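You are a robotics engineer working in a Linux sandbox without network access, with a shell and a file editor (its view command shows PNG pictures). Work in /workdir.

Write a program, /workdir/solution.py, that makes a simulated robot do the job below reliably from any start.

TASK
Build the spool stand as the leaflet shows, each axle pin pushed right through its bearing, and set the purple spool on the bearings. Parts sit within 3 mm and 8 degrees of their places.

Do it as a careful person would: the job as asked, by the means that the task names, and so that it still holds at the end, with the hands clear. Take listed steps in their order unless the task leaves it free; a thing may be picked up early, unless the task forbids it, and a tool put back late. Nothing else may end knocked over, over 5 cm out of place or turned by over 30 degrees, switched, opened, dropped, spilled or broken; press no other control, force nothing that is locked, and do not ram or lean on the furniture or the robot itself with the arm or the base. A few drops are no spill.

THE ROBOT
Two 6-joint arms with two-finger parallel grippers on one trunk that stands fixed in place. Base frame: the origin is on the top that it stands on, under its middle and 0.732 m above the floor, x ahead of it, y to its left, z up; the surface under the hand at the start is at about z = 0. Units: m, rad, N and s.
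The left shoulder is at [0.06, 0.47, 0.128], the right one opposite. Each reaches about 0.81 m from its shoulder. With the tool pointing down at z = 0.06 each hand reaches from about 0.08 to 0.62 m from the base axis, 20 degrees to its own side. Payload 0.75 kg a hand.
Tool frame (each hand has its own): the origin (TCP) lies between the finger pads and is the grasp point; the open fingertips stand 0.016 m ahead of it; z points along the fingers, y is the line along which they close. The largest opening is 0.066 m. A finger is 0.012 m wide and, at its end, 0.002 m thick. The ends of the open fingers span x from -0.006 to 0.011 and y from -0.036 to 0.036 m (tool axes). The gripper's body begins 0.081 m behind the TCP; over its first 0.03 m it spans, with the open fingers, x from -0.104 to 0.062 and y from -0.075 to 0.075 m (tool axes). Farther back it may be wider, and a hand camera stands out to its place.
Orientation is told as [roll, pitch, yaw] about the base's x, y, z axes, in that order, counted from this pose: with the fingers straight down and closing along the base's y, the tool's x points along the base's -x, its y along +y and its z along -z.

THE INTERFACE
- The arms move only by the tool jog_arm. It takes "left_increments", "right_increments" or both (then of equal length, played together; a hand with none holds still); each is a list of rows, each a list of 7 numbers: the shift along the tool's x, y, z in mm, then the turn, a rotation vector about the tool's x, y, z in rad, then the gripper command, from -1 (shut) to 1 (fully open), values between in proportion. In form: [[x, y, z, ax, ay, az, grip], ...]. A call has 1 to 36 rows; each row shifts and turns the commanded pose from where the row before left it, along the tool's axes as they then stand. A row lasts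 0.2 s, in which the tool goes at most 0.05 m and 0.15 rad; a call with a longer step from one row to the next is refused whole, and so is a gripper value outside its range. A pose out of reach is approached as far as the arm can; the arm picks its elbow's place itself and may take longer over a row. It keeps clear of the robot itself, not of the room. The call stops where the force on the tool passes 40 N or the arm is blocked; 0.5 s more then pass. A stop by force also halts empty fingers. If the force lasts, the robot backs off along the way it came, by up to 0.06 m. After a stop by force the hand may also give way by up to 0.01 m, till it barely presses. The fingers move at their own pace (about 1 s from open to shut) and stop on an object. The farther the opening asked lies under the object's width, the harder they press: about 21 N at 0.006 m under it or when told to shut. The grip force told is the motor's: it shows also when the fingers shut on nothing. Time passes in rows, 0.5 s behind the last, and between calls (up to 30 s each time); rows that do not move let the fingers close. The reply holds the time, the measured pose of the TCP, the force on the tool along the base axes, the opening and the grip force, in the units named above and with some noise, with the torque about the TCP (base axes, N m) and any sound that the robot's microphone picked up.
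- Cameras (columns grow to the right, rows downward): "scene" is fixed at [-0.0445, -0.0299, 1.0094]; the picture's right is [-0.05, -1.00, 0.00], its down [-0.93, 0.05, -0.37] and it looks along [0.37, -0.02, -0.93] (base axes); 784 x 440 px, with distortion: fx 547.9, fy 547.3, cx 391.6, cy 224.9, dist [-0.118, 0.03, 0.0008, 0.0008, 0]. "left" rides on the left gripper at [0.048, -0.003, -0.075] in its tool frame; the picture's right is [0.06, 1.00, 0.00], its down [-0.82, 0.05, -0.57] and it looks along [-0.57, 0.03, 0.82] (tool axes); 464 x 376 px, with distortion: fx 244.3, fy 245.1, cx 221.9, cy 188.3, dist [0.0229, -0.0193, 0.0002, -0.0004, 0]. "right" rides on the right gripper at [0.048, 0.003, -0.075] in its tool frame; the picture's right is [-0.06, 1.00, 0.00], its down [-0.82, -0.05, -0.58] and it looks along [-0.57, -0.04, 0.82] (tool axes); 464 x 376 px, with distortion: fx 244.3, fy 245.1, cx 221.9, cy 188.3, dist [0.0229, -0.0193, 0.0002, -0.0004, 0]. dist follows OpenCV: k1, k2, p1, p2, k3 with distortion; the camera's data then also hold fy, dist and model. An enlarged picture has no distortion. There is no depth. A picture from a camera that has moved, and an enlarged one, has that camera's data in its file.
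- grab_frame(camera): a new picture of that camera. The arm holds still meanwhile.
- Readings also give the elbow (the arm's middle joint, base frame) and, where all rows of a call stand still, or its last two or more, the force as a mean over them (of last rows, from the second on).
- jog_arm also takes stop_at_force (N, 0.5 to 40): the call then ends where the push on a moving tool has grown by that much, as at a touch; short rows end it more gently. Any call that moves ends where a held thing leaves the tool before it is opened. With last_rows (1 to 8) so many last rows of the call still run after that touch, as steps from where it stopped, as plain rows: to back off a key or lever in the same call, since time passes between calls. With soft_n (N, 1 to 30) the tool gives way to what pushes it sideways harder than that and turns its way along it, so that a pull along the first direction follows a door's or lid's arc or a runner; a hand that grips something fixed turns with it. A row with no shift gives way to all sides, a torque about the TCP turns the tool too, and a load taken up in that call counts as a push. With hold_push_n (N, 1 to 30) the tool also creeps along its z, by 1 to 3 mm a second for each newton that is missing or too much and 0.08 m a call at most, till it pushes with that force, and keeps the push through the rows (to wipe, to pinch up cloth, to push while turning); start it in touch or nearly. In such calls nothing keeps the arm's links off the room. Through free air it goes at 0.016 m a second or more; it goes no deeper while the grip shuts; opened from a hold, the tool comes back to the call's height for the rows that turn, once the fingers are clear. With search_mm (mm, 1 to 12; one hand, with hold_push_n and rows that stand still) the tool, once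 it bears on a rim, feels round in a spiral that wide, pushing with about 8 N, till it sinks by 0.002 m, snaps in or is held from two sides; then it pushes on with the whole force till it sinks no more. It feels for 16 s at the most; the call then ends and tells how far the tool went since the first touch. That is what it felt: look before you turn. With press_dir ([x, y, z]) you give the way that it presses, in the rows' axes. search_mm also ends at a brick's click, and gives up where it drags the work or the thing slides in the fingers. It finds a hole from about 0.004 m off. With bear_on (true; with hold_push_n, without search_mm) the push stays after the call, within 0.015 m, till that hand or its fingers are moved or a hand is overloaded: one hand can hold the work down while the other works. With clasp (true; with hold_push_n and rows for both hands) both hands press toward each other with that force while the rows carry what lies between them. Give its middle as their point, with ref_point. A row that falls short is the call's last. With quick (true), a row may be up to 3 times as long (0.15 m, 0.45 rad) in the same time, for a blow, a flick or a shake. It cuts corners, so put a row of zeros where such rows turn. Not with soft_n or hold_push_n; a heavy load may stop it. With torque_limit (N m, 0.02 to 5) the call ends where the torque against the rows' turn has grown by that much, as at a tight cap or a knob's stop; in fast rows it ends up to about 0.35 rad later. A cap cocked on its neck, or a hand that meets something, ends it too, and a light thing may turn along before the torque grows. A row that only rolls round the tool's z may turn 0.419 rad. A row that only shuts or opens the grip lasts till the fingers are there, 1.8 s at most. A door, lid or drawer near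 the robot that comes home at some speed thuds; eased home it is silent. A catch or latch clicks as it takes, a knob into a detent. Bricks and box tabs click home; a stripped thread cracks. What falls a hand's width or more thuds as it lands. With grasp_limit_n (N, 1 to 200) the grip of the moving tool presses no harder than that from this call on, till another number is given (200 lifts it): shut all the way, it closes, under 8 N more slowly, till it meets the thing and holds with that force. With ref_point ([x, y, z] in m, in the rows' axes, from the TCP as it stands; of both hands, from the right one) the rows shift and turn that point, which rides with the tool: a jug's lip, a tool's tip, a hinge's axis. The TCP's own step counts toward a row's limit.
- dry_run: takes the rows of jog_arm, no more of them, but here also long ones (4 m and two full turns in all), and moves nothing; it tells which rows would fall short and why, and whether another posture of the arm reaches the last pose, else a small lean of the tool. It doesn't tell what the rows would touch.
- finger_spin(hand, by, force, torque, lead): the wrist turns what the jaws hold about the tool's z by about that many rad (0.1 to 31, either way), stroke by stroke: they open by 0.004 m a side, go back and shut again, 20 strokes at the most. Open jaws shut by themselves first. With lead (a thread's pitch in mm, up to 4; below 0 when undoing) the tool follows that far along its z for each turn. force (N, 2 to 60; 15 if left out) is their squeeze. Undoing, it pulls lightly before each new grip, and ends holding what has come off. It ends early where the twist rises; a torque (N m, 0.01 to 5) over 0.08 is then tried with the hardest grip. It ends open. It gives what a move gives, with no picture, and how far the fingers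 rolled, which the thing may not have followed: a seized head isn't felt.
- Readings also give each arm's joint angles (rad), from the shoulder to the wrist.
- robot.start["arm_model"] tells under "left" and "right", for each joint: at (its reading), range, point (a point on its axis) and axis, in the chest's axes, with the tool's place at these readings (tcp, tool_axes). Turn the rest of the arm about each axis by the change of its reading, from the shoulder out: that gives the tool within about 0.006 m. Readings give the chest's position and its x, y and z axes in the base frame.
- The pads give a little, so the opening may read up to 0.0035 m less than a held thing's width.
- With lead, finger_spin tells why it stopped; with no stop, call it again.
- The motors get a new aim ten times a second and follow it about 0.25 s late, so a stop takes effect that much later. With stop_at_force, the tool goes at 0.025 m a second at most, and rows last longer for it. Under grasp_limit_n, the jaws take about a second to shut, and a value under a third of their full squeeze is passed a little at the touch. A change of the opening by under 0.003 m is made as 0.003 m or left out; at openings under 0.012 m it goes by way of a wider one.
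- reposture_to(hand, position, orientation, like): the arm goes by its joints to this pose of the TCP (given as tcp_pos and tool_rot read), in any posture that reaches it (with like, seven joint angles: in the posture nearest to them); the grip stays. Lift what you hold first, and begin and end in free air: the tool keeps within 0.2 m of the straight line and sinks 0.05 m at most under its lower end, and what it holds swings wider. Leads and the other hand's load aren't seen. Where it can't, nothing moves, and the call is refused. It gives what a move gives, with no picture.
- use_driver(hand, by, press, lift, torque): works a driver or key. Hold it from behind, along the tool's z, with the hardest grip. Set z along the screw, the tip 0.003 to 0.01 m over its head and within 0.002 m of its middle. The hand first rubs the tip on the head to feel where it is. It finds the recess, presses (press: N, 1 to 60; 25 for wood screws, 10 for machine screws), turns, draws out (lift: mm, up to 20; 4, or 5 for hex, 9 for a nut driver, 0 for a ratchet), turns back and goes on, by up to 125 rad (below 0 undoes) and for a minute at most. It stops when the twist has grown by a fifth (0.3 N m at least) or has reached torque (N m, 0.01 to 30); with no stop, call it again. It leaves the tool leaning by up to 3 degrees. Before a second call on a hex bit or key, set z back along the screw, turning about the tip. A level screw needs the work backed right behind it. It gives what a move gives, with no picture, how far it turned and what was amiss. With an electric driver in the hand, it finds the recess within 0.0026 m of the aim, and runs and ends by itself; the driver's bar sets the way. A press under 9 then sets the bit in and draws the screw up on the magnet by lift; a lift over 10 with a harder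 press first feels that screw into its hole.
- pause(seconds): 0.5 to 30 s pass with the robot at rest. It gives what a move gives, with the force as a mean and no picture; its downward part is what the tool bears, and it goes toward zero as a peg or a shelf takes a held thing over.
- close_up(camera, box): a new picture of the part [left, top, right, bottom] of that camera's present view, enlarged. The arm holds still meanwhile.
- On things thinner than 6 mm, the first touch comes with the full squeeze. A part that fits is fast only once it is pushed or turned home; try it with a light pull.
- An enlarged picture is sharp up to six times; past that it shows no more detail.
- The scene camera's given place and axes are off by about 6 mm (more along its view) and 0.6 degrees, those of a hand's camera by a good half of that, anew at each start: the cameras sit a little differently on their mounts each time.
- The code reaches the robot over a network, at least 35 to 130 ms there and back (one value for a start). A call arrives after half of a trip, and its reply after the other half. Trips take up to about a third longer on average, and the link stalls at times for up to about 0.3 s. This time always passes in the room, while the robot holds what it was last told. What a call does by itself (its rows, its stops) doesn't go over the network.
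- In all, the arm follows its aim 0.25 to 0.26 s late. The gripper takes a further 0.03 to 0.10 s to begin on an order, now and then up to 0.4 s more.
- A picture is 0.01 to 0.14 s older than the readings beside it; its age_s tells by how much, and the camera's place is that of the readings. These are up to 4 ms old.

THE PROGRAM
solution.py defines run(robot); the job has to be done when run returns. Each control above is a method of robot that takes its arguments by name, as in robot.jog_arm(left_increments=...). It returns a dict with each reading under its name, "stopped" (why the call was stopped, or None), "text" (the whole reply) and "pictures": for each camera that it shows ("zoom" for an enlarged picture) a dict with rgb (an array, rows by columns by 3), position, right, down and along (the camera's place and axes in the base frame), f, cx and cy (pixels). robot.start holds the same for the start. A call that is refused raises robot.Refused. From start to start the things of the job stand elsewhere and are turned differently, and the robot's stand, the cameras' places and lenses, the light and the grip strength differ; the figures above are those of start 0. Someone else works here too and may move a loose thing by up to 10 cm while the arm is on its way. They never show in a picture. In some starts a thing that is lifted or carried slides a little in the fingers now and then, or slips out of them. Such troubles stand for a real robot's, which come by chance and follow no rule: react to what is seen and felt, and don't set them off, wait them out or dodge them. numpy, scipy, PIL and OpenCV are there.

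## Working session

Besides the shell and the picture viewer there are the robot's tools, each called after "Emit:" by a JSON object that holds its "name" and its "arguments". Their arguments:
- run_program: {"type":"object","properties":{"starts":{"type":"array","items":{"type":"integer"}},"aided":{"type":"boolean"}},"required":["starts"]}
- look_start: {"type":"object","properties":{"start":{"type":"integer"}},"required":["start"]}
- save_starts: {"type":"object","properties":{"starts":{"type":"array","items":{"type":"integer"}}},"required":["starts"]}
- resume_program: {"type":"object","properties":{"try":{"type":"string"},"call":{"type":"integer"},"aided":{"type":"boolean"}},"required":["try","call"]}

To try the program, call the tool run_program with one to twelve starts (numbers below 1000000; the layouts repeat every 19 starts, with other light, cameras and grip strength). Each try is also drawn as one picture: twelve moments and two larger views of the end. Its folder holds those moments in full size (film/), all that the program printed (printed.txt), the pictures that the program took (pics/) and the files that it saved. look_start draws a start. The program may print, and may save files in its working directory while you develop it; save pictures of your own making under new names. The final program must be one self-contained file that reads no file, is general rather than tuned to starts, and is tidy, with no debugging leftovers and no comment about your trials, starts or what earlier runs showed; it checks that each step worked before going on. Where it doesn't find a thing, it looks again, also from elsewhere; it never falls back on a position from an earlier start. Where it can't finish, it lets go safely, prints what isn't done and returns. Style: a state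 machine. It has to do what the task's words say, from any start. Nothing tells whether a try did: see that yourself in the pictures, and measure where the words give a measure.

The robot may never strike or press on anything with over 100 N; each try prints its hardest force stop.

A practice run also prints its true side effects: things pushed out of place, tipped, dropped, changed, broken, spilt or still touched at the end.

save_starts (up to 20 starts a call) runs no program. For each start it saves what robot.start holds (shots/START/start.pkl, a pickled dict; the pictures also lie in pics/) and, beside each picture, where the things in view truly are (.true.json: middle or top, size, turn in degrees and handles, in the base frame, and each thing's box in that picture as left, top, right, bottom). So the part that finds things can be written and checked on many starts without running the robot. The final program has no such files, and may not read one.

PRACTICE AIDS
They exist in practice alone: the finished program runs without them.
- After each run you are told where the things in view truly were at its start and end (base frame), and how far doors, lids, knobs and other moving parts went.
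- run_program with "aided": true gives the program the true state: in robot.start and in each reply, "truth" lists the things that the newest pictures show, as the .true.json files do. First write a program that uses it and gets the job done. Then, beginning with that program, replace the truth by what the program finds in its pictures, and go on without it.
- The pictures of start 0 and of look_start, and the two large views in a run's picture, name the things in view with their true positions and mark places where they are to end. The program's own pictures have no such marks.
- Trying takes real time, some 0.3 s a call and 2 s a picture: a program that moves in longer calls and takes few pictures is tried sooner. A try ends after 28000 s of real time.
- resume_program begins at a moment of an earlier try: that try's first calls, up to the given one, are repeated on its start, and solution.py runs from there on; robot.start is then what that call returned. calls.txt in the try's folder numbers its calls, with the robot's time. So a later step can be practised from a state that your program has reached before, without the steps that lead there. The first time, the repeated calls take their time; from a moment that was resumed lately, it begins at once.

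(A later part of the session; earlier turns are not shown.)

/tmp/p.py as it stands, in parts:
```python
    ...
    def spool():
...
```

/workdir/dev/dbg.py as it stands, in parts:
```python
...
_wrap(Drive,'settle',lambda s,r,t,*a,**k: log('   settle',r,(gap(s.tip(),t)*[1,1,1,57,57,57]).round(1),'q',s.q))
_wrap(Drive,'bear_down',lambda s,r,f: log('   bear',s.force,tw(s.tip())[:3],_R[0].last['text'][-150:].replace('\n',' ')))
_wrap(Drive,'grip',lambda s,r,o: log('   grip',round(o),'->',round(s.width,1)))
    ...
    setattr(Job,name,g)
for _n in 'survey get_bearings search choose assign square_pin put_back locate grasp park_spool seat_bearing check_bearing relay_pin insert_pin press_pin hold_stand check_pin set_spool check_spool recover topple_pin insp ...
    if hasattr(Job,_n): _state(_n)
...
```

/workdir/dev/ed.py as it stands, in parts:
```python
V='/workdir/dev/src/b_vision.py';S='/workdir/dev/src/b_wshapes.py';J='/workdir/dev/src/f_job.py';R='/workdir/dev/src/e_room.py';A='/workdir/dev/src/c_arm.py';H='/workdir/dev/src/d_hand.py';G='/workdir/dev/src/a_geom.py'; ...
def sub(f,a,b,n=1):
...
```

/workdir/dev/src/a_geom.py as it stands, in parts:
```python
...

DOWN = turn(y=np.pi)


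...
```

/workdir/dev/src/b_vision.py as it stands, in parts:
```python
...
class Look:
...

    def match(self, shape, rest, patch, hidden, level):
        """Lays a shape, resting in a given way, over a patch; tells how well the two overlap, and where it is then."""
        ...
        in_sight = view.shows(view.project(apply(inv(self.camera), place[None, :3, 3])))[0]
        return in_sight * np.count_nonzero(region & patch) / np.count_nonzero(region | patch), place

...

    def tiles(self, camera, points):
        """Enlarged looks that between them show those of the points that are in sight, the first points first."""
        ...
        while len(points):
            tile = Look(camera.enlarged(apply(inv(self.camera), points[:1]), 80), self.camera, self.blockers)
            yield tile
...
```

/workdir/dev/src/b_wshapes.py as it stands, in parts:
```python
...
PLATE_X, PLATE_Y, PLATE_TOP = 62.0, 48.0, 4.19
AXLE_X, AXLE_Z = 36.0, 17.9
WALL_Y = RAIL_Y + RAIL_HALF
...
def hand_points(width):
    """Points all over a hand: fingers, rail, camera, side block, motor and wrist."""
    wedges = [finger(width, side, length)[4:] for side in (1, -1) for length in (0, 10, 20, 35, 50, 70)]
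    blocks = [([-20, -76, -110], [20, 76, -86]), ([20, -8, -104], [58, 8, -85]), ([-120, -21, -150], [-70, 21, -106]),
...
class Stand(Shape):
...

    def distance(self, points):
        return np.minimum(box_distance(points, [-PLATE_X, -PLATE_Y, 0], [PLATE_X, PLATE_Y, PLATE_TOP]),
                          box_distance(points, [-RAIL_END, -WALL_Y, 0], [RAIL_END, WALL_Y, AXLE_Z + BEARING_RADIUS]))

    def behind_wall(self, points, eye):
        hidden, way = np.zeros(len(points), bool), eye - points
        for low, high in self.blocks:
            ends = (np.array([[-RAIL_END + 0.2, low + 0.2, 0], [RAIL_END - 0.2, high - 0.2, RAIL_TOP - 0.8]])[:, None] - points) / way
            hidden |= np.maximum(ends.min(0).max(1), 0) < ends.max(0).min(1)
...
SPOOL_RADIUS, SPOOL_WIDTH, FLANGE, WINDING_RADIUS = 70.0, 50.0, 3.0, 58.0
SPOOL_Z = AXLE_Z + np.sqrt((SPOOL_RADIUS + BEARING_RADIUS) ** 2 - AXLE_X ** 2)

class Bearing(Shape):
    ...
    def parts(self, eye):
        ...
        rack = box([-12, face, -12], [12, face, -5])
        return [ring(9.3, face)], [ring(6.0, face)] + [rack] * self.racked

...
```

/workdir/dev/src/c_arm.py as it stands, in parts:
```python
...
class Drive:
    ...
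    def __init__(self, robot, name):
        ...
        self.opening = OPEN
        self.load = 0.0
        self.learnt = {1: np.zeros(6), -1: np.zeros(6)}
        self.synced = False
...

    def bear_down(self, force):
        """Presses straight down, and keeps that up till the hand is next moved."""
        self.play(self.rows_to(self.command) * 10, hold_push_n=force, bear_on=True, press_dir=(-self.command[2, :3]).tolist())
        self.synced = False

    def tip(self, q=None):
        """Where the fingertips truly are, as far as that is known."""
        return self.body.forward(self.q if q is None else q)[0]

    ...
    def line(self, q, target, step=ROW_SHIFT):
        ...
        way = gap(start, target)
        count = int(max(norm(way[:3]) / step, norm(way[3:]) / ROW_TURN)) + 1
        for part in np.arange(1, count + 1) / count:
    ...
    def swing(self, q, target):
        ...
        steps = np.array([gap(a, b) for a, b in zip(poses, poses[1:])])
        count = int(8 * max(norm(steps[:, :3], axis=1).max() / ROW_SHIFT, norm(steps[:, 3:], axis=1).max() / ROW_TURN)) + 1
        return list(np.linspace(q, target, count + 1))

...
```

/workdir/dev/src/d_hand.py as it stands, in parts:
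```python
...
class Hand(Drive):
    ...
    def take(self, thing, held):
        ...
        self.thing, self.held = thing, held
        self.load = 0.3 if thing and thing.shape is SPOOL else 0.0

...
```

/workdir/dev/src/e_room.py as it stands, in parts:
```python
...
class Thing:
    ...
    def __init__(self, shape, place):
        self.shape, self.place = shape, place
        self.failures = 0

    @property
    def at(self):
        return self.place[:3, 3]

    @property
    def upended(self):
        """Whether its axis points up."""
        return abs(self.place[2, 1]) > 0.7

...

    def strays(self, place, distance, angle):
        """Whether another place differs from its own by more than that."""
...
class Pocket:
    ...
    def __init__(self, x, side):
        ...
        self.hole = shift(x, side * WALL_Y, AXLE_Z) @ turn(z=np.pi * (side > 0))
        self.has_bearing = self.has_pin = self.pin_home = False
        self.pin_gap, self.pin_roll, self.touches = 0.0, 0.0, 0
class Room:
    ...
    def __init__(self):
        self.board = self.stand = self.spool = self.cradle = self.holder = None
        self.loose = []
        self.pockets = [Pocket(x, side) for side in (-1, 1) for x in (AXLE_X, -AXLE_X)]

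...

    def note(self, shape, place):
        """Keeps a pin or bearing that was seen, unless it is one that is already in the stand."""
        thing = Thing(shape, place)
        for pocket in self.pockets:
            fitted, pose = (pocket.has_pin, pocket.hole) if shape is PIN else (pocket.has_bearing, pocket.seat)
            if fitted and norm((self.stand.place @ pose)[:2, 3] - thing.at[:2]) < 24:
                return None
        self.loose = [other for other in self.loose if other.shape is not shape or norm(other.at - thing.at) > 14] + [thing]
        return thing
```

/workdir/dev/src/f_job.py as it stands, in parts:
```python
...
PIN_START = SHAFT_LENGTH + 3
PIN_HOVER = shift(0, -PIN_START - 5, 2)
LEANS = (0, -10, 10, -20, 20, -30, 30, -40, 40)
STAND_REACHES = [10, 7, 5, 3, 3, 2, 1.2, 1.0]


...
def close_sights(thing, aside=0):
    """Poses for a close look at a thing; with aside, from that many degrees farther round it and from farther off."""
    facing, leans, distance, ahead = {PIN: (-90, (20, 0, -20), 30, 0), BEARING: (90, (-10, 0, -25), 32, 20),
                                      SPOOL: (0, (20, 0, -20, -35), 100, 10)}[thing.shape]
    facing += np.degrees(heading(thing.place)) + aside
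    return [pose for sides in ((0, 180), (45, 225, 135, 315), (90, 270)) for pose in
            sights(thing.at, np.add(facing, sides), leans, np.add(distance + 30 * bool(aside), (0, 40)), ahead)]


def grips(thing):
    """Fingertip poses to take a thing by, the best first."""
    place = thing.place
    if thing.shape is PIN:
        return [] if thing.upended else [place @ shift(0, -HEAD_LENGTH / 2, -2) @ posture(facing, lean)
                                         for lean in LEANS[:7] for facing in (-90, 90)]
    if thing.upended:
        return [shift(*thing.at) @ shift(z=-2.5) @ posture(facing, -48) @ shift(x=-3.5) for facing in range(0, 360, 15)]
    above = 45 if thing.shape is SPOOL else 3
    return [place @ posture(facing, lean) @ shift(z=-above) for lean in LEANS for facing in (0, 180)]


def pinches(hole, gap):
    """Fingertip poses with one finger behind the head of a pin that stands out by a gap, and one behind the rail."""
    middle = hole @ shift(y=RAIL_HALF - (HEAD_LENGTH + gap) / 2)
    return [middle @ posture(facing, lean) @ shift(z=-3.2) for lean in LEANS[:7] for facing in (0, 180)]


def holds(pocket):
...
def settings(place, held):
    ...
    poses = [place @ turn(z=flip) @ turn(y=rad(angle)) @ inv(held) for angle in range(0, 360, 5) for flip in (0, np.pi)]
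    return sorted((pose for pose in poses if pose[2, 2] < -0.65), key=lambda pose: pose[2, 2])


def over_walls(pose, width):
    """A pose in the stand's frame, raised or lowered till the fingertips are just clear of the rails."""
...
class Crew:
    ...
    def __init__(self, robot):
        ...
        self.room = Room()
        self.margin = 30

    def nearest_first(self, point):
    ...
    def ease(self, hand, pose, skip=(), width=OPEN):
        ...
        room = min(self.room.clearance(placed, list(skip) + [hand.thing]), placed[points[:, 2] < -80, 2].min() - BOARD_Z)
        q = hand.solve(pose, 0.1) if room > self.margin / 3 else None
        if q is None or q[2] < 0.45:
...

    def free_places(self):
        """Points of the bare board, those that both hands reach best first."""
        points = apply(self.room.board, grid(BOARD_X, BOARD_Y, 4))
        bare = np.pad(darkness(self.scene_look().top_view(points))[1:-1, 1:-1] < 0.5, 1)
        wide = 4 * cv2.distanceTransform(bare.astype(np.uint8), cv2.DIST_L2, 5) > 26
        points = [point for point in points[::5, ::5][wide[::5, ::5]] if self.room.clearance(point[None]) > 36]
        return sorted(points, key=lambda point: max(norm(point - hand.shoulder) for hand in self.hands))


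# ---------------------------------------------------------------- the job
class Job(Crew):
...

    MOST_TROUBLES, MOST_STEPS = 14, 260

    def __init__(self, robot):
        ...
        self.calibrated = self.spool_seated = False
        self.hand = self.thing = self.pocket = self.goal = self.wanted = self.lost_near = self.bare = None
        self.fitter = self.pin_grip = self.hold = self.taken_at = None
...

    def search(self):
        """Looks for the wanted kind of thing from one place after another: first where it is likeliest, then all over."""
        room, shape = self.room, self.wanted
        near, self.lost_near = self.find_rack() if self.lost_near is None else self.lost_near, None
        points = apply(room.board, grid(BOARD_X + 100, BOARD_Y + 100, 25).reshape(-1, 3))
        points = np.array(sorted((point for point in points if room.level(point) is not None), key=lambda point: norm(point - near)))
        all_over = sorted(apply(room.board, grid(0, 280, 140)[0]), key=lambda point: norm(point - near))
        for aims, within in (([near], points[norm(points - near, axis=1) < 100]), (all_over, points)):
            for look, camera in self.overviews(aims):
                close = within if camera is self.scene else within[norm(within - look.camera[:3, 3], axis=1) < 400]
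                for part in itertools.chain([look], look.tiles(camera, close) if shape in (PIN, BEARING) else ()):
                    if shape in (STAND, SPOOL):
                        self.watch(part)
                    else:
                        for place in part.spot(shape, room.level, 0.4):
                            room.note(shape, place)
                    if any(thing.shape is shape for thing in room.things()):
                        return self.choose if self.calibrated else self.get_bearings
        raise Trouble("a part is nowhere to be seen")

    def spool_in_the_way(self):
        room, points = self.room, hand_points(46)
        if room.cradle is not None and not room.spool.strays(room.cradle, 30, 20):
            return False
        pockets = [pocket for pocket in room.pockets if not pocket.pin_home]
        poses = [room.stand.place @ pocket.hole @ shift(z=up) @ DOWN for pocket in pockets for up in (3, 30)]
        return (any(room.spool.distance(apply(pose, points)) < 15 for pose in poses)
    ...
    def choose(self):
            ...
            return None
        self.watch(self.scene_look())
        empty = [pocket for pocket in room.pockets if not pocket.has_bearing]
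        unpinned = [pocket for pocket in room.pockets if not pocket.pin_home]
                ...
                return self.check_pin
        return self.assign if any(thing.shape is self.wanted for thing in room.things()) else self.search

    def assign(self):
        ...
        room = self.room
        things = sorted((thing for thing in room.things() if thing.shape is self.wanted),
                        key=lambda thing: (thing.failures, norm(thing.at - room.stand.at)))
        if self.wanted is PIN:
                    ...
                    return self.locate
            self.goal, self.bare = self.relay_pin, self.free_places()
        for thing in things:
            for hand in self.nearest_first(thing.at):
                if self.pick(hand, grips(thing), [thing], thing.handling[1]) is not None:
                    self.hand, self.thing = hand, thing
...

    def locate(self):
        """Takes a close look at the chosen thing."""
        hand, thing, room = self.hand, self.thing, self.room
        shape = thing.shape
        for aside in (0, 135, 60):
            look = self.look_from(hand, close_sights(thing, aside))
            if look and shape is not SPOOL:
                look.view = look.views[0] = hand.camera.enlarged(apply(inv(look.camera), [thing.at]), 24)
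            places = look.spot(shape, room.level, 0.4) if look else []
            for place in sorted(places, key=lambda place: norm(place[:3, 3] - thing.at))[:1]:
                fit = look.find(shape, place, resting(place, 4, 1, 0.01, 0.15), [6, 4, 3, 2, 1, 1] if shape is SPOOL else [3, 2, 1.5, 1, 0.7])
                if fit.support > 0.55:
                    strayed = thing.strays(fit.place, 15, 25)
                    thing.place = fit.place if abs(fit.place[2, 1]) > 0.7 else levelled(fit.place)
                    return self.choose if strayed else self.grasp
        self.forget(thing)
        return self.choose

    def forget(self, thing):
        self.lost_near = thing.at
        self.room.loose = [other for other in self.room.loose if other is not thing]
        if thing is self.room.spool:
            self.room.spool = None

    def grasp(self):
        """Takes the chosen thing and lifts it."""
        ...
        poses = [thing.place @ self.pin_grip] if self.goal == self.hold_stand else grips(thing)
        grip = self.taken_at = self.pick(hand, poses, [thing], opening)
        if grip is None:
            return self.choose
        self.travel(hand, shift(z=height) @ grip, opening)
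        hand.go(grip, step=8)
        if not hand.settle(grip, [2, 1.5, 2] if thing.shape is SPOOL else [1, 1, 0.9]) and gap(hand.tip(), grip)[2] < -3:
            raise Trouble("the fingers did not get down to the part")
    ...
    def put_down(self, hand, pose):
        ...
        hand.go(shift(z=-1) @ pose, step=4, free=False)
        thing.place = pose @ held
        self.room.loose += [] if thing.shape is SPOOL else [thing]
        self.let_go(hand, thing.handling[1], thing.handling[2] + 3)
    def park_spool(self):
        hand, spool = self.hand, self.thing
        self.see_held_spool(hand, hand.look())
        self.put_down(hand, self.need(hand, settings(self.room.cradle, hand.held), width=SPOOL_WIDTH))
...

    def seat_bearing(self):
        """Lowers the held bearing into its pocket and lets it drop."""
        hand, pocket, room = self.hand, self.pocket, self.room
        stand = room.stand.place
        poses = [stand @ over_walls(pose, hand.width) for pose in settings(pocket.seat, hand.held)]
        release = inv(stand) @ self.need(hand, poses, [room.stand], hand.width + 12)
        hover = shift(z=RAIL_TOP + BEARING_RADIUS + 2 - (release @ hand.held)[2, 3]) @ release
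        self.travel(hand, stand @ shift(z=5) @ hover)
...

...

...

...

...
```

```bash
cd /workdir; cp -r dev/src dev/src_018; cat > /tmp/e1.py <<'E'
import sys;sys.path.insert(0,'/workdir/dev')
from ed import *
# ---- geometry
sub(G,'''DOWN = turn(y=np.pi)
''','''def unrolled(pose):
    """The pose turned about its y axis till its x axis is level."""
    x = unit(np.cross(pose[:3, 1], [0, 0, 1]))
    return pose_of([x, pose[:3, 1], np.cross(x, pose[:3, 1])], pose[:3, 3])


DOWN = turn(y=np.pi)
''')
# ---- vision
method(V,'spot','''
    def spot(self, shape, level, least=0.5, heights=(0,)):
        """The places of all things of a shape, the best match first.

        level gives the ground's height at a point, or None; a thing may rest at any of the heights above that.
        """
        view, hidden, found = self.view, self.view.mask(self.blockers, 3), []
        for patch in view.patches(shape.colour, hidden, 5):
            matches = [self.match(guise, shift(z=height) @ rest, patch, hidden, level, 1 - height / 200)
                       for guise in shape.guises for rest in guise.rests for height in heights]
            found.append(max(matches, key=lambda match: match[0]))
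        return [place for overlap, place in sorted(found, key=lambda match: -match[0]) if overlap > least]
''')
sub(V,"def match(self, shape, rest, patch, hidden, level):","def match(self, shape, rest, patch, hidden, level, likelihood):")
sub(V,"return in_sight * np.count_nonzero(region & patch)","return likelihood * in_sight * np.count_nonzero(region & patch)")
# ---- shapes
sub(S,"for length in (0, 10, 20, 35, 50, 70)]","for length in (0, 6, 12, 19, 27, 37, 50, 70)]")
method(S,'distance','''
    def distance(self, points):
        points = np.c_[np.abs(points[:, :2]), points[:, 2]]
        plate = box_distance(points, [0, 0, -9], [PLATE_X, PLATE_Y, 1])
        rail = box_distance(points, [-RAIL_END, RAIL_Y - RAIL_HALF, 0], [RAIL_END, WALL_Y, RAIL_TOP])
        bearing = norm(points - [AXLE_X, RAIL_Y, RAIL_TOP - 2], axis=1) - 5
        return np.minimum(plate, np.minimum(rail, bearing))
''')
sub(S,"box_distance(points, [0, 0, -9], [PLATE_X, PLATE_Y, 1])","box_distance(points, [-PLATE_X, -PLATE_Y, -9], [PLATE_X, PLATE_Y, 1])")
sub(S,"SPOOL_Z = AXLE_Z + np.sqrt((SPOOL_RADIUS + BEARING_RADIUS) ** 2 - AXLE_X ** 2)","SPOOL_Z = AXLE_Z - AXLE_PLAY + np.sqrt((SPOOL_RADIUS + BEARING_RADIUS) ** 2 - AXLE_X ** 2)")
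sub(S,"AXLE_X, AXLE_Z = 36.0, 17.9","AXLE_X, AXLE_Z, AXLE_PLAY = 36.0, 17.9, 0.9")
sub(S,"return [ring(9.3, face)], [ring(6.0, face)]","return [ring(9.2, face)], [ring(5.95, face)]")
# ---- arm
sub(A,"        self.load = 0.0\n","        self.load, self.pace = 0.0, 1.0\n")
sub(A,"count = int(max(norm(way[:3]) / step, norm(way[3:]) / ROW_TURN)) + 1","count = int(max(norm(way[:3]) / step, norm(way[3:]) / ROW_TURN) / self.pace) + 1")
sub(A,"""        count = int(8 * max(norm(steps[:, :3], axis=1).max() / ROW_SHIFT, norm(steps[:, 3:], axis=1).max() / ROW_TURN)) + 1
        return list(np.linspace(q, target, count + 1))""","""        rows = 8 * max(norm(steps[:, :3], axis=1).max() / ROW_SHIFT, norm(steps[:, 3:], axis=1).max() / ROW_TURN)
        return list(np.linspace(q, target, int(rows / self.pace) + 2))""")
method(A,'bear_down','''
    def bear_down(self, force):
        """Presses down till the hand is next moved; it pushes against the way the joints yield, so as not to slide."""
        jacobian = self.body.forward(self.q)[1][:3]
        way = unit(jacobian @ (SAG_PER_TORQUE * jacobian[2])) @ self.command[:3, :3]
        self.play(self.rows_to(self.command) * 10, hold_push_n=force, bear_on=True, press_dir=way.tolist())
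        self.synced = False
''')
sub(H,"        self.load = 0.3 if thing and thing.shape is SPOOL else 0.0","        self.load, self.pace = (0.3, 0.5) if thing and thing.shape is SPOOL else (0.0, 1.0)")
# ---- room
sub(R,"return abs(self.place[2, 1]) > 0.7","return abs(self.place[2, 1]) > 0.55")
sub(R,"self.has_bearing = self.has_pin = self.pin_home = False","self.has_bearing = self.doubtful = self.has_pin = self.pin_home = False")
sub(R,"        self.loose = []\n","        self.loose, self.mistaken = [], []\n")
sub(R,"        self.failures = 0\n","        self.failures, self.confirmed = 0, False\n")
method(R,'note','''
    def note(self, shape, place):
        """Keeps a pin or bearing that was seen, unless it is a pin in the stand or has proved a mistake before."""
        thing = Thing(shape, place)
        if any(other.shape is shape and norm((other.middle - thing.middle)[:2]) < 15 for other in self.fitted() + self.mistaken):
            return
        self.loose = [other for other in self.loose if other.shape is not shape or norm(other.at - thing.at) > 14] + [thing]
''')
sub(R,'''    @property
    def upended(self):''','''    @property
    def middle(self):
        """The middle of its thickest part."""
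        return apply(self.place, self.shape.solids[0].mean(0))

    @property
    def upended(self):''')
# ---- job
sub(J,"PIN_HOVER = shift(0, -PIN_START - 5, 2)","PIN_HOVER = shift(0, -PIN_START - 9, 2)")
sub(J,"STAND_REACHES = [10, 7, 5, 3, 3, 2, 1.2, 1.0]","STAND_REACHES = [10, 7, 5, 3, 3, 2, 1.2, 1.0]\nPERCHES = (0, 8, 20)")
sub(J,"""    facing, leans, distance, ahead = {PIN: (-90, (20, 0, -20), 30, 0), BEARING: (90, (-10, 0, -25), 32, 20),
                                      SPOOL: (0, (20, 0, -20, -35), 100, 10)}[thing.shape]
""","""    facing, leans, distance, ahead = {PIN: (-90, (20, 0, -20), 30, 0), BEARING: (90, (-10, 0, -25), 32, 20),
                                      SPOOL: (0, (20, 0, -20, -35), 100, 10)}[thing.shape]
    if thing.upended:
        leans = (0, 10, -20)
""")
method(J,'grips','''
def grips(thing):
    """Fingertip poses to take a thing by, the best first. What is upended is taken aslant, so that it can be turned over."""
    place = thing.place
    if thing.shape is PIN and thing.upended:
        poses = [place @ turn(y=rad(roll)) @ shift(0, -8, -2) @ posture(-90, -52) for roll in range(0, 360, 45)]
    elif thing.shape is PIN:
        poses = [place @ shift(0, -HEAD_LENGTH / 2, -2) @ posture(facing, lean) for lean in LEANS[:7] for facing in (-90, 90)]
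    elif thing.upended:
        under = place @ turn(x=-np.copysign(np.pi / 2, place[2, 1])) @ shift(z=-2.2)
        poses = [under @ posture(facing, lean) @ shift(x=np.clip(lean / 5, -4.5, 4.5))
                 for lean in (-48, 0, -10, 10) for facing in range(0, 360, 15)]
        poses = [pose for pose in poses if abs(pose[2, 1]) < 0.25]
    else:
        above = 45 if thing.shape is SPOOL else 3
        poses = [place @ posture(facing, lean) @ shift(z=-above) for lean in LEANS for facing in (0, 180)]
    return [pose for pose in poses if pose[2, 2] < -0.6]
''',0)
sub(J,"return sorted((pose for pose in poses if pose[2, 2] < -0.65), key=lambda pose: pose[2, 2])","return sorted((pose for pose in poses if pose[2, 2] < -0.6), key=lambda pose: pose[2, 2])")
sub(J,'''def over_walls(''','''def layings(shape, held):
    """Fingertip poses that lay a pin on its side, or a bearing on its face, at the origin."""
    if shape is BEARING:
        return settings(BEARING.rests[-1], held)[::4]
    return [pose for rest in PIN.rests[:12:2] for pose in settings(rest, held)[:2]]


def over_walls(''')
sub(J,"q = hand.solve(pose, 0.1) if room > self.margin / 3 else None","q = hand.solve(pose, 0.1) if room > self.margin / 4 else None")
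method(J,'free_places','''
    def free_places(self):
        """Points of the bare board, those that both hands reach best first."""
        points = apply(self.room.board, grid(BOARD_X, BOARD_Y, 4))
        bare = np.pad(darkness(self.overview.top_view(points))[1:-1, 1:-1] < 0.5, 1)
        wide = 4 * cv2.distanceTransform(bare.astype(np.uint8), cv2.DIST_L2, 5) > 26
        points = [point for point in points[::5, ::5][wide[::5, ::5]] if self.room.clearance(point[None]) > 36]
        return sorted(points, key=lambda point: max(norm(point - hand.shoulder) for hand in self.hands))
''')
sub(J,"        self.margin = 30\n","        self.margin, self.overview = 30, None\n")
sub(J,"MOST_TROUBLES, MOST_STEPS = 14, 260","MOST_TROUBLES, MOST_STEPS = 20, 400")
sub(J,"self.wanted = self.lost_near = self.bare = None","self.wanted = self.lost_near = None")
sub(J,"""                        for place in part.spot(shape, room.level, 0.4):
""","""                        for place in part.spot(shape, room.level, 0.4, PERCHES[:1] if camera is self.scene else PERCHES):
""")
sub(J,'''        raise Trouble("a part is nowhere to be seen")''','''        room.mistaken = []
        for pocket in room.pockets:
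            pocket.doubtful = shape is BEARING and not pocket.has_bearing
        raise Trouble("a part is nowhere to be seen")''')
sub(J,"""        self.watch(self.scene_look())
        empty =""","""        self.pocket = next((pocket for pocket in room.pockets if pocket.doubtful), None)
        if self.pocket:
            return self.check_bearing
        self.overview = self.scene_look()
        self.watch(self.overview)
        empty =""")
sub(J,"self.goal, self.bare = self.relay_pin, self.free_places()","self.goal = self.relay")
method(J,'locate','''
    def locate(self):
        """Takes a close look at the chosen thing."""
        hand, thing, room = self.hand, self.thing, self.room
        shape, small = thing.shape, thing.shape is not SPOOL
        for aside in (0, 135, 60):
            look = self.look_from(hand, close_sights(thing, aside))
            if look and small:
                look.view = look.views[0] = hand.camera.enlarged(apply(inv(look.camera), [thing.at]), 24)
            places = look.spot(shape, room.level, 0.4, PERCHES if small else PERCHES[:1]) if look else []
            for place in sorted(filter(lambda place: not room.is_fitted(Thing(shape, place)), places),
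                                key=lambda place: norm(place[:3, 3] - thing.at))[:1]:
                fit = (look.find(shape, place, [8, 8, 8, 0.3, 0.3, 0.3], [3, 3, 2, 2, 1.5, 1, 0.7]) if small else
                       look.find(shape, place, resting(place, 4, 1, 0.01, 0.15), [6, 4, 3, 2, 1, 1]))
                if fit.support > 0.55:
                    strayed, tilt = thing.strays(fit.place, 15, 25), abs(fit.place[2, 1])
                    thing.place = levelled(unrolled(fit.place)) if tilt < 0.1 else unrolled(fit.place) if tilt < 0.95 else fit.place
                    thing.confirmed = True
                    return self.choose if strayed else self.grasp
        room.mistaken += [] if thing.confirmed else [thing]
        self.forget(thing)
        return self.choose
''')
method(R,'note','''
    def is_fitted(self, thing):
        return any(thing.coincides(pin) for pin in self.fitted())

    def note(self, shape, place):
        """Keeps a pin or bearing that was seen, unless it is in the stand or has proved a mistake before."""
        thing = Thing(shape, place)
        if not any(thing.coincides(other) for other in self.fitted() + self.mistaken):
            self.loose = [other for other in self.loose if not thing.coincides(other)] + [thing]
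''')
sub(R,'''    def strays(self''','''    def coincides(self, other):
        return other.shape is self.shape and norm((other.middle - self.middle)[:2]) < 14

    def strays(self''')
method(J,'see_held_spool','''
    def see_held(self, hand, look, sigmas, reaches, hidden_by=()):
        """Measures how the held thing sits in the fingers; tells whether it could."""
        fit = look.find(hand.thing.shape, hand.tip() @ hand.held, sigmas, reaches, hidden_by=hidden_by)
        if fit.support > 0.6:
            hand.held = inv(hand.tip_in_camera) @ fit.pose
        return fit.support > 0.6

    def see_held_spool(self, hand, look):
        self.see_held(hand, look, [6, 0.7, 6, 0.02, 0.01, 0.02], [8, 5, 3, 2, 1])
''')
sub(J,"""        fit = look.find(PIN, hand.tip() @ hand.held, [1, 3, 2, 0.08, 0.03, 0.02], [3, 2, 1, 1],
                        hidden_by=STAND.placed(self.room.stand.place)[1:])
        if fit.support < 0.6:
            raise Trouble("the pin is not in the fingers as it was taken")
        hand.held = inv(hand.tip_in_camera) @ fit.pose
""","""        if not self.see_held(hand, look, [1, 3, 2, 0.08, 0.03, 0.02], [3, 2, 1, 1], STAND.placed(self.room.stand.place)[1:]):
            raise Trouble("the pin is not in the fingers as it was taken")
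""")
sub(J,"""        stand = room.stand.place
        poses = [stand @ over_walls(pose, hand.width) for pose in settings(pocket.seat, hand.held)]
        release = inv(stand) @ self.need(hand, poses, [room.stand], hand.width + 12)
""","""        if hand.thing.upended:
            look = hand.look()
            hand.enlarge(look, BEARING, hand.tip() @ hand.held, 6)
            self.see_held(hand, look, [2, 2, 2, 0.1, 0.1, 0.1], [3, 2, 1, 1])
        stand, release = room.stand.place, self.seating(hand, hand.held, hand.width)
        if release is None:
            return self.relay
""")
sub(J,'''    def seat_bearing(self):''','''    def seating(self, hand, held, width):
        """The fingertip pose, in the stand's frame, from which a bearing that is held so drops into the pocket; or None."""
        stand = self.room.stand
        pose = self.pick(hand, (stand.place @ over_walls(pose, width) for pose in settings(self.pocket.seat, held)), [stand], width + 12)
        return None if pose is None else inv(stand.place) @ pose

    def seat_bearing(self):''')
sub(J,"""                self.let_go(hand, hand.width + 13, 25)
                return self.check_bearing
""","""                pocket.doubtful, self.lost_near = True, (seen @ pocket.seat)[:3, 3]
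                self.let_go(hand, hand.width + 13, 25)
                return self.check_bearing
""")
method(J,'check_bearing','''
    def check_bearing(self):
        """Looks whether a pocket holds a bearing."""
        hand, pocket = self.hand, self.pocket
        seat = self.room.stand.place @ pocket.seat
        if norm((inv(hand.tip()) @ seat)[:3, 3] - [0, 0, 35]) > 10 or hand.tip()[2, 2] > -0.85:
            facings = np.degrees(heading(seat)) + np.array([0, 180, 30, -30, 150, -150])
            self.travel(hand, self.need(hand, sights(seat[:3, 3], facings, LEANS[:7], (38, 60, 100))), OPEN)
        look = hand.look()
        stand = self.see_stand(hand, look)
        hand.enlarge(look, BEARING, stand @ pocket.seat, 14)
        pocket.has_bearing, pocket.doubtful = shows_seated_bearing(look, stand, pocket.seat), False
        if pocket.has_bearing:
            self.lost_near = None
        return self.choose
''')
method(J,'relay_pin','''
    def relay(self):
        """Lays the held thing on the bare board, where and how it can be taken well for fitting."""
        hand, shape = self.hand, self.hand.thing.shape
        self.goal = self.relay
        for least, point, pose in itertools.product((2, 1), self.free_places()[:30], layings(shape, hand.held)):
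            pose = shift(*point) @ pose
            if self.ease(hand, pose, width=36) >= least and (
                    shape is BEARING or self.ease(self.fitter, unrolled(pose @ hand.held) @ self.pin_grip, width=32) >= least):
                self.put_down(hand, pose)
                return self.choose
        raise Trouble("no free place to lay the part down")
''')
sub(J,"        thing.place = pose @ held\n","        thing.place = pose @ held if abs((pose @ held)[2, 1]) > 0.9 else unrolled(pose @ held)\n")
sub(J,"holder.bear_down(15)","holder.bear_down(13)")
sub(J,"""        look = self.look_from(hand, close_sights(room.spool))
        if look is None:
            raise Trouble("no way to look at the spool")
        seat = room.stand.place @ shift(z=SPOOL_Z)
""","""        seat = room.stand.place @ shift(z=SPOOL_Z)
        facings = np.degrees(heading(seat)) + np.array([50, -50, 130, -130, 30, -30, 150, -150])
        look = self.look_from(hand, sights(seat[:3, 3] - [0, 0, 35], facings, (-25, -15, 0), (140, 170), 40))
        if look is None:
            raise Trouble("no way to look at the spool")
""")
sub(J,"""        if hand.thing and hand.width < 3:
            hand.thing.place = hand.tip() @ hand.held
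            self.forget(hand.thing)
            hand.take(None, None)
""","""        for each in self.hands:
            each.synced = False
        hand.grip(hand.opening)
        if hand.thing and hand.width < 3:
            self.lose(hand)
""")
sub(J,'''    def put_back(self):''','''    def lose(self, hand):
        """Notes that the fingers are empty; a bearing may have dropped into a pocket."""
        thing = hand.thing
        thing.place = hand.tip() @ hand.held
        for pocket in self.room.pockets:
            near = norm((self.room.stand.place @ pocket.seat)[:3, 3] - thing.at) < 70
            pocket.doubtful |= thing.shape is BEARING and near and not pocket.has_bearing
        self.forget(thing)
        hand.take(None, None)

    def put_back(self):''')
sub(D,"check_bearing relay_pin","check_bearing relay")
E
python3 /tmp/e1.py && dev/mk.sh dev/dbg.py && grep -n "def distance" -A3 dev/src/b_wshapes.py | head -20
```

```text
61:    def distance(self, points):
62-        points = np.c_[np.abs(points[:, :2]), points[:, 2]]
63-        plate = box_distance(points, [-PLATE_X, -PLATE_Y, -9], [PLATE_X, PLATE_Y, 1])
64-        rail = box_distance(points, [-RAIL_END, RAIL_Y - RAIL_HALF, 0], [RAIL_END, WALL_Y, RAIL_TOP])
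```

```bash
cd /workdir; export OMP_NUM_THREADS=1; cat > /tmp/e2.py <<'E'
import sys;sys.path.insert(0,'/workdir/dev')
from ed import *
method(J,'search','''
    def search(self):
        """Looks for another thing of the wanted kind: where one was lost or at the rack, then, if none is known, all over."""
        room, shape = self.room, self.wanted
        near, self.lost, known = self.lost.at if self.lost else self.find_rack(), None, len(room.things(shape))
        points = apply(room.board, grid(BOARD_X + 100, BOARD_Y + 100, 25).reshape(-1, 3))
        points = np.array(sorted((point for point in points if room.level(point) is not None), key=lambda point: norm(point - near)))
        all_over = sorted(apply(room.board, grid(0, 280, 140)[0]), key=lambda point: norm(point - near))
        for aims, within in (([near], points[norm(points - near, axis=1) < 130]), (all_over, points)):
            for look, camera in self.overviews(aims):
                close = within if camera is self.scene else within[norm(within - look.camera[:3, 3], axis=1) < 400]
                for part in itertools.chain([look], look.tiles(camera, close) if shape in (PIN, BEARING) else ()):
                    if shape in (STAND, SPOOL):
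                        self.watch(part)
                    else:
                        for place in part.spot(shape, room.level, 0.4, PERCHES[:1] if camera is self.scene else PERCHES):
                            room.note(shape, place)
                    if len(room.things(shape)) > known:
                        return self.choose if self.calibrated else self.get_bearings
            if known:
                return self.choose
        room.mistaken = []
        for pocket in room.pockets:
            pocket.doubtful = shape is BEARING and not pocket.has_bearing
        raise Trouble("a part is nowhere to be seen")
''')
method(R,'things','''
    def things(self, shape=None):
        return [thing for thing in [self.stand, self.spool] + self.loose if thing and shape in (None, thing.shape)]
''')
method(R,'note','''
    def note(self, shape, place):
        """Keeps a pin or bearing that was seen, unless it is known already or has proved a mistake before."""
        thing = Thing(shape, place)
        if not any(thing.coincides(other) for other in self.loose + self.fitted() + self.mistaken):
            self.loose.append(thing)
''')
sub(J,"self.wanted = self.lost_near = None","self.wanted = self.lost = None")
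sub(J,"""        self.watch(self.overview)
""","""        self.watch(self.overview)
        if self.lost:
            self.wanted = self.lost.shape
            return self.search
""")
sub(J,"return self.assign if any(thing.shape is self.wanted for thing in room.things()) else self.search","return self.assign if room.things(self.wanted) else self.search")
sub(J,"""        things = sorted((thing for thing in room.things() if thing.shape is self.wanted),
                        key=lambda thing: (thing.failures, norm(thing.at - room.stand.at)))""","""        things = sorted(room.things(self.wanted), key=lambda thing: (thing.failures, norm(thing.at - room.stand.at)))""")
method(J,'forget','''
    def forget(self, thing):
        if thing is self.room.spool:
            self.room.spool = None
        else:
            self.room.loose, self.lost = [other for other in self.room.loose if other is not thing], thing
''')
sub(J,"pocket.doubtful, self.lost_near = True, (seen @ pocket.seat)[:3, 3]","pocket.doubtful, self.lost = True, Thing(BEARING, seen @ pocket.seat)")
sub(J,"""        if pocket.has_bearing:
            self.lost_near = None""","""        if pocket.has_bearing:
            self.lost = None""")
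sub(J,"self.lost_near = hole[:3, 3]","self.lost = Thing(PIN, hole)")
E
python3 /tmp/e2.py; grep -n lost_near dev/src/*; cat dev/layouts.py | head; cat > dev/t_seat.py <<'E'
from ck import *
import time
g,job=ck('018_start0',108);globals().update({k:v for k,v in g.items() if k[0]!='_'})
room=job.room;room.spool.place=shift(300,-900,79);room.loose=[]
flat=Thing(BEARING,shift(300,200,9)@BEARING.rests[-1]);held=inv(grips(flat)[0])@flat.place
for bx in(215,265,315,365):
  for by in(-25,25):
    room.stand.place=shift(bx,by,9);room.board=shift(bx+10,by,9);out=[]
    for h in job.hands:
        for job.pocket in room.pockets:
            r=job.seating(h,held,22);out.append('-' if r is None else f"{job.ease(h,room.stand.place@r,[room.stand],34)}{'L' if (room.stand.place@r)[1,2]<0 else 'R'}")
    print(bx,by,out)
room.stand.place=shift(300,0,9);room.board=shift(310,0,9)
pin=Thing(PIN,shift(z=9)@PIN.rests[-1])
for T in(flat,pin):
  base=T.place.copy();base[:2,3]=0
  for x in(130,180,240,300,360,420):
    row=[]
    for y in range(-300,301,60):
        T.place=shift(x,y)@base;s=''
        for h in job.hands:
            p=job.pick(h,grips(T)[:24],[T],36);s+='-' if p is None else str(job.ease(h,p,[T],36))
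        row.append(s)
    print(x,row)
E
cd dev; python3 t_seat.py
```

```text
BX=dict(zip(range(19),[(315,25),(215,25),(265,-25),(215,25),(215,-25),(315,-25),(265,-25),(315,25),(215,-25),(265,-25),(265,25),(365,-25),(215,-25),(365,-25),(315,25),(265,-25),(365,25),(215,25),(215,25)]))
SP=dict(zip(range(19),[(57,-239,7),(57,-309,-26),(21,-151,127),(12,-258,8),(11,-166,-97),(33,-314,66),(48,-144,165),(113,-245,0),(15,-166,61),(24,-131,85),(9,-125,104),(112,-97,174),(-21,-297,-171),(43,-168,-153),(0,-249,-14),(1,-206,-21),(13,-267,-161),(55,-165,-14),(105,-264,-83)]))
215 -25 ['2L', '2L', '2L', '2L', '2R', '2R', '2R', '2R']
215 25 ['2L', '2L', '2L', '2L', '2R', '2R', '2R', '2R']
265 -25 ['2L', '2L', '2L', '2L', '2R', '2R', '2R', '2R']
265 25 ['2L', '2L', '2L', '2L', '2R', '2R', '2R', '2R']
315 -25 ['2L', '2L', '2L', '2L', '2R', '2R', '2R', '2R']
315 25 ['2L', '2L', '2L', '2L', '2R', '2R', '2R', '2R']
365 -25 ['2L', '2L', '2L', '2L', '2R', '2R', '2R', '2R']
365 25 ['2L', '2L', '2L', '2L', '2R', '2R', '2R', '2R']
130 ['-2', '22', '22', '22', '22', '22', '22', '22', '22', '22', '2-']
180 ['-2', '22', '22', '22', '22', '22', '22', '22', '22', '22', '2-']
240 ['-2', '12', '22', '22', '12', '--', '21', '22', '22', '21', '2-']
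300 ['-2', '-2', '22', '22', '-1', '--', '1-', '22', '22', '2-', '2-']
360 ['-2', '-2', '22', '22', '-2', '--', '2-', '22', '22', '2-', '2-']
420 ['-2', '-2', '12', '22', '22', '22', '22', '22', '21', '2-', '2-']
130 ['-2', '12', '22', '22', '22', '22', '22', '22', '22', '21', '2-']
180 ['-2', '12', '22', '22', '22', '22', '22', '22', '22', '21', '2-']
240 ['-2', '-2', '12', '22', '11', '--', '21', '22', '21', '2-', '2-']
300 ['-2', '-2', '-2', '22', '-1', '--', '1-', '22', '2-', '2-', '2-']
360 ['-2', '-2', '-2', '22', '12', '--', '21', '21', '2-', '2-', '2-']
420 ['-2', '-2', '-2', '12', '22', '21', '22', '21', '2-', '2-', '2-']
```

```bash
cd /workdir; cat > /tmp/e3.py <<'E'
import sys;sys.path.insert(0,'/workdir/dev')
from ed import *
sub(J,"""        if release is None:
            return self.relay
""","""        if release is None:
            hand.thing.failures += 1
            return self.relay
""")
sub(J,"""            for hand in self.nearest_first(thing.at):
                if self.pick""","""            for hand in self.nearest_first(thing.at)[::(-1) ** thing.failures]:
                if self.pick""")
E
python3 /tmp/e3.py; cat > dev/res.sh <<'E'
#!/bin/bash
# res.sh RUN_startS call ['extra python (indented 4)'] : build a solution that resumes from a checkpoint
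cd /workdir; cat dev/dbg.py > /tmp/res.py; cat >> /tmp/res.py <<X
def main(robot):
    Job.MOST_TROUBLES=4;job,state=restore(robot,'$1',$2)
$3
    job.run(state)
X
dev/mk.sh /tmp/res.py
E
chmod +x dev/res.sh; dev/res.sh 018_start0 103 "    job.lost=job.overview=None;job.room.mistaken=[]
    for p in job.room.pockets: p.doubtful=False
    for h in job.hands: h.pace=1.0
    for t in job.room.things(): t.confirmed=True"; sed -n 100,106p runs/018_start0/calls.txt | cut -c1-100
```

```text
100 170.3 s jog_arm
101 171.9 s jog_arm
102 172.0 s grab_frame
103 172.3 s close_up
104 172.5 s grab_frame
105 178.3 s jog_arm
106 178.4 s grab_frame
```

Emit:
{"name": "resume_program", "arguments": {"try": "018_start0", "call": 103}}

```text
start 0: the program ran to its end; ended at 342 s after 98 calls; force stops 0; side effects: none; picture: runs/020_start0/film.png
truly, at the start (base frame, m): ball bearing middle [0.384, 0.315, 0.02], turned 0.0 degrees; axle pin middle [0.271, 0.315, 0.017], turned -90.0 degrees; ball bearing middle [0.384, 0.267, 0.02], turned 0.0 degrees; axle pin middle [0.271, 0.263, 0.017], turned -90.0 degrees; ball bearing middle [0.384, 0.219, 0.02], turned 0.0 degrees; axle pin middle [0.271, 0.211, 0.017], turned -90.0 degrees; ball bearing middle [0.384, 0.171, 0.02], turned 0.0 degrees; axle pin middle [0.271, 0.159, 0.017], turned -90.0 degrees; small filament spool middle [0.372, -0.214, 0.079], turned 7.0 degrees; stand base middle [0.315, 0.025, 0.022], turned -90.0 degrees; stand kit board middle [0.325, 0.025, 0.009], turned -90.0 degrees
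truly, at the end (base frame, m): ball bearing middle [0.352, 0.049, 0.026], turned 0.0 degrees; axle pin middle [0.271, 0.315, 0.017], turned -90.0 degrees; ball bearing middle [0.279, 0.002, 0.026], turned 0.0 degrees; axle pin middle [0.271, 0.263, 0.017], turned -90.0 degrees; ball bearing middle [0.383, 0.213, 0.021], turned 88.0 degrees; axle pin middle [0.271, 0.211, 0.017], turned -90.0 degrees; ball bearing middle [0.351, 0.002, 0.026], turned 0.0 degrees; axle pin middle [0.271, 0.159, 0.017], turned -90.0 degrees; small filament spool middle [0.372, -0.214, 0.079], turned 7.0 degrees
Trouble in grasp: the fingers did not get down to the part
Trouble in grasp: the fingers did not get down to the part
Trouble in grasp: the fingers did not get down to the part
Trouble in grasp: the fingers did not get down to the part
Trouble in grasp: the fingers did not get down to the part
Not done: 1 bearing(s), 4 pin(s), 1 spool not in place.
calls 201
```

```bash
cd /workdir; dev/tr.sh 020_start0 100 150 | head -50; ls runs/020_start0/pics | head -3;  ls runs/020_start0/film
```

```text
104 SEARCH left t 
106 rack [397.43 241.24 9 ]
108 spot bearing [(401, 208, 12, 'up')]
109 LOCATE left t 
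112 spot bearing [(388, 217, 20, 'up')]
112 find bearing 0.98 170 at [387.6 218.1 19.1 88.7 -0.8 -0.6] moved [-0.4 -1.4 -0.9 -1.3 -0.9 0.1]
113 LOCATE left t 
116 spot bearing [(388, 217, 21, 'up')]
116 find bearing 0.98 177 at [387.7 218.2 18.6 89.8 -0.2 -0 ] moved [-0.1 -1.9 -1.1 -0.2 -0.1 0.1]
116 GRASP left t 
124 settle False [-2 3 -3.7 0.3 0.5 0.6] q [0.97 0.21 2.28 -1.43 0.65 2.24]
124 !! Trouble('the fingers did not get down to the part')
124 RECOVER left t 203.7
125 grip 36 -> 36.0
126 go [-0.3 0.6 1.2 0.1 -0 0.1] w 36.0 [1 -4.4 -1.4]
126 SURVEY left t 206.3
132 LOCATE left t 
135 spot bearing [(388, 217, 20, 'up')]
135 find bearing 0.97 177 at [387.8 218.2 18.6 89.8 -0.2 0 ] moved [-0.2 -1.9 -1.2 -0.2 -0.1 0.2]
135 GRASP left t 
143 settle False [-1.5 1.2 -3.6 -0.1 -0.2 -0.5] q [0.97 0.22 2.27 -1.38 0.66 2.21]
143 !! Trouble('the fingers did not get down to the part')
143 RECOVER left t 238.6
144 grip 36 -> 35.8
145 go [0.9 1.3 0.9 0.3 -0.4 0.2] w 36.0 [0.7 -2.8 2.1]
145 SURVEY left t 241.1
127_zoom.json
127_zoom.png
128_scene.json
00_0s.png
01_25s.png
02_52s.png
03_89s.png
04_116s.png
05_146s.png
06_179s.png
07_196s.png
08_230s.png
09_278s.png
10_314s.png
11_342s.png
```

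```bash
cd /workdir; cat > /tmp/e4.py <<'E'
import sys;sys.path.insert(0,'/workdir/dev')
from ed import *
sub(J,"""        self.travel(hand, shift(z=height) @ grip, opening)
        hand.go(grip, step=8)
""","""        turned = norm(gap(hand.tip(), grip)[3:]) > rad(35)
        self.travel(hand, shift(z=height) @ grip, opening)
        if turned and (thing.shape is PIN or thing.upended):
            look = hand.look()
            hand.enlarge(look, thing.shape, thing.place, 12)
            look.view = look.views.pop()
            look.views = [look.view]
            fit = look.find(thing.shape, thing.place, [4, 4, 4, 0.05, 0.05, 0.05], [3, 2, 1.5, 1, 0.7], 10)
            if fit.support > 0.6:
                grip, thing.place = (shift(*fit.place[:3, 3] - thing.at) @ pose for pose in (grip, thing.place))
                hand.go(shift(z=height) @ grip)
        self.taken_at = grip
        hand.go(grip, step=8)
""")
sub(J,"grip = self.taken_at = self.pick(","grip = self.pick(")
sub(J,"gap(hand.tip(), grip)[2] < -3:","gap(hand.tip(), grip)[2] < -4:")
sub(J,"@ shift(z=-2.2)\n","@ shift(z=-1.6)\n")
sub(J,"""            look = hand.look()
            hand.enlarge(look, thing.shape, thing.place, 12)
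            look.view = look.views.pop()
            look.views = [look.view]
            fit = look.find(""","""            fit = hand.look().closer(hand.camera, thing.at, 20).find(""")
sub(J,"""            if look and small:
                look.view = look.views[0] = hand.camera.enlarged(apply(inv(look.camera), [thing.at]), 24)
""","""            if look and small:
                look = look.closer(hand.camera, thing.at, 24)
""")
sub(V,"""    def tiles(self, camera, points):""","""    def closer(self, camera, point, margin):
        \"\"\"An enlarged look at a point of the world and so many mm round it.\"\"\"
        return Look(camera.enlarged(apply(inv(self.camera), [point]), margin), self.camera, self.blockers)

    def tiles(self, camera, points):""")
sub(V,"tile = Look(camera.enlarged(apply(inv(self.camera), points[:1]), 80), self.camera, self.blockers)","tile = self.closer(camera, points[0], 80)")
E
python3 /tmp/e4.py; dev/res.sh 020_start0 116
```

```text
(no output)
```

Emit:
{"name": "resume_program", "arguments": {"try": "020_start0", "call": 116}}

```text
start 0: the program ran to its end; ended at 431 s after 147 calls; force stops 0; side effects: none; picture: runs/021_start0/film.png
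truly, at the start (base frame, m): ball bearing middle [0.384, 0.315, 0.02], turned 0.0 degrees; axle pin middle [0.271, 0.315, 0.017], turned -90.0 degrees; ball bearing middle [0.384, 0.267, 0.02], turned 0.0 degrees; axle pin middle [0.271, 0.263, 0.017], turned -90.0 degrees; ball bearing middle [0.384, 0.219, 0.02], turned 0.0 degrees; axle pin middle [0.271, 0.211, 0.017], turned -90.0 degrees; ball bearing middle [0.384, 0.171, 0.02], turned 0.0 degrees; axle pin middle [0.271, 0.159, 0.017], turned -90.0 degrees; small filament spool middle [0.372, -0.214, 0.079], turned 7.0 degrees; stand base middle [0.315, 0.025, 0.022], turned -90.0 degrees; stand kit board middle [0.325, 0.025, 0.009], turned -90.0 degrees
truly, at the end (base frame, m): ball bearing middle [0.344, 0.058, 0.026], turned 1.0 degrees; axle pin middle [0.271, 0.315, 0.017], turned -90.0 degrees; ball bearing middle [0.272, 0.01, 0.026], turned 1.0 degrees; axle pin middle [0.271, 0.263, 0.017], turned -90.0 degrees; ball bearing middle [0.271, 0.056, 0.026], turned -179.0 degrees; axle pin middle [0.271, 0.211, 0.017], turned -90.0 degrees; ball bearing middle [0.344, 0.011, 0.026], turned 1.0 degrees; axle pin middle [0.339, -0.018, 0.017], turned -83.0 degrees; small filament spool middle [0.372, -0.214, 0.079], turned 7.0 degrees
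Trouble in insert_pin: the right hand cannot reach [370. -27.  23.]
Trouble in check_pin: the pin is not in its hole
Trouble in choose: the chocks for the spool are not to be seen
Trouble in choose: the chocks for the spool are not to be seen
Trouble in choose: the chocks for the spool are not to be seen
Not done: 4 pin(s), 1 spool not in place.
calls 263
```

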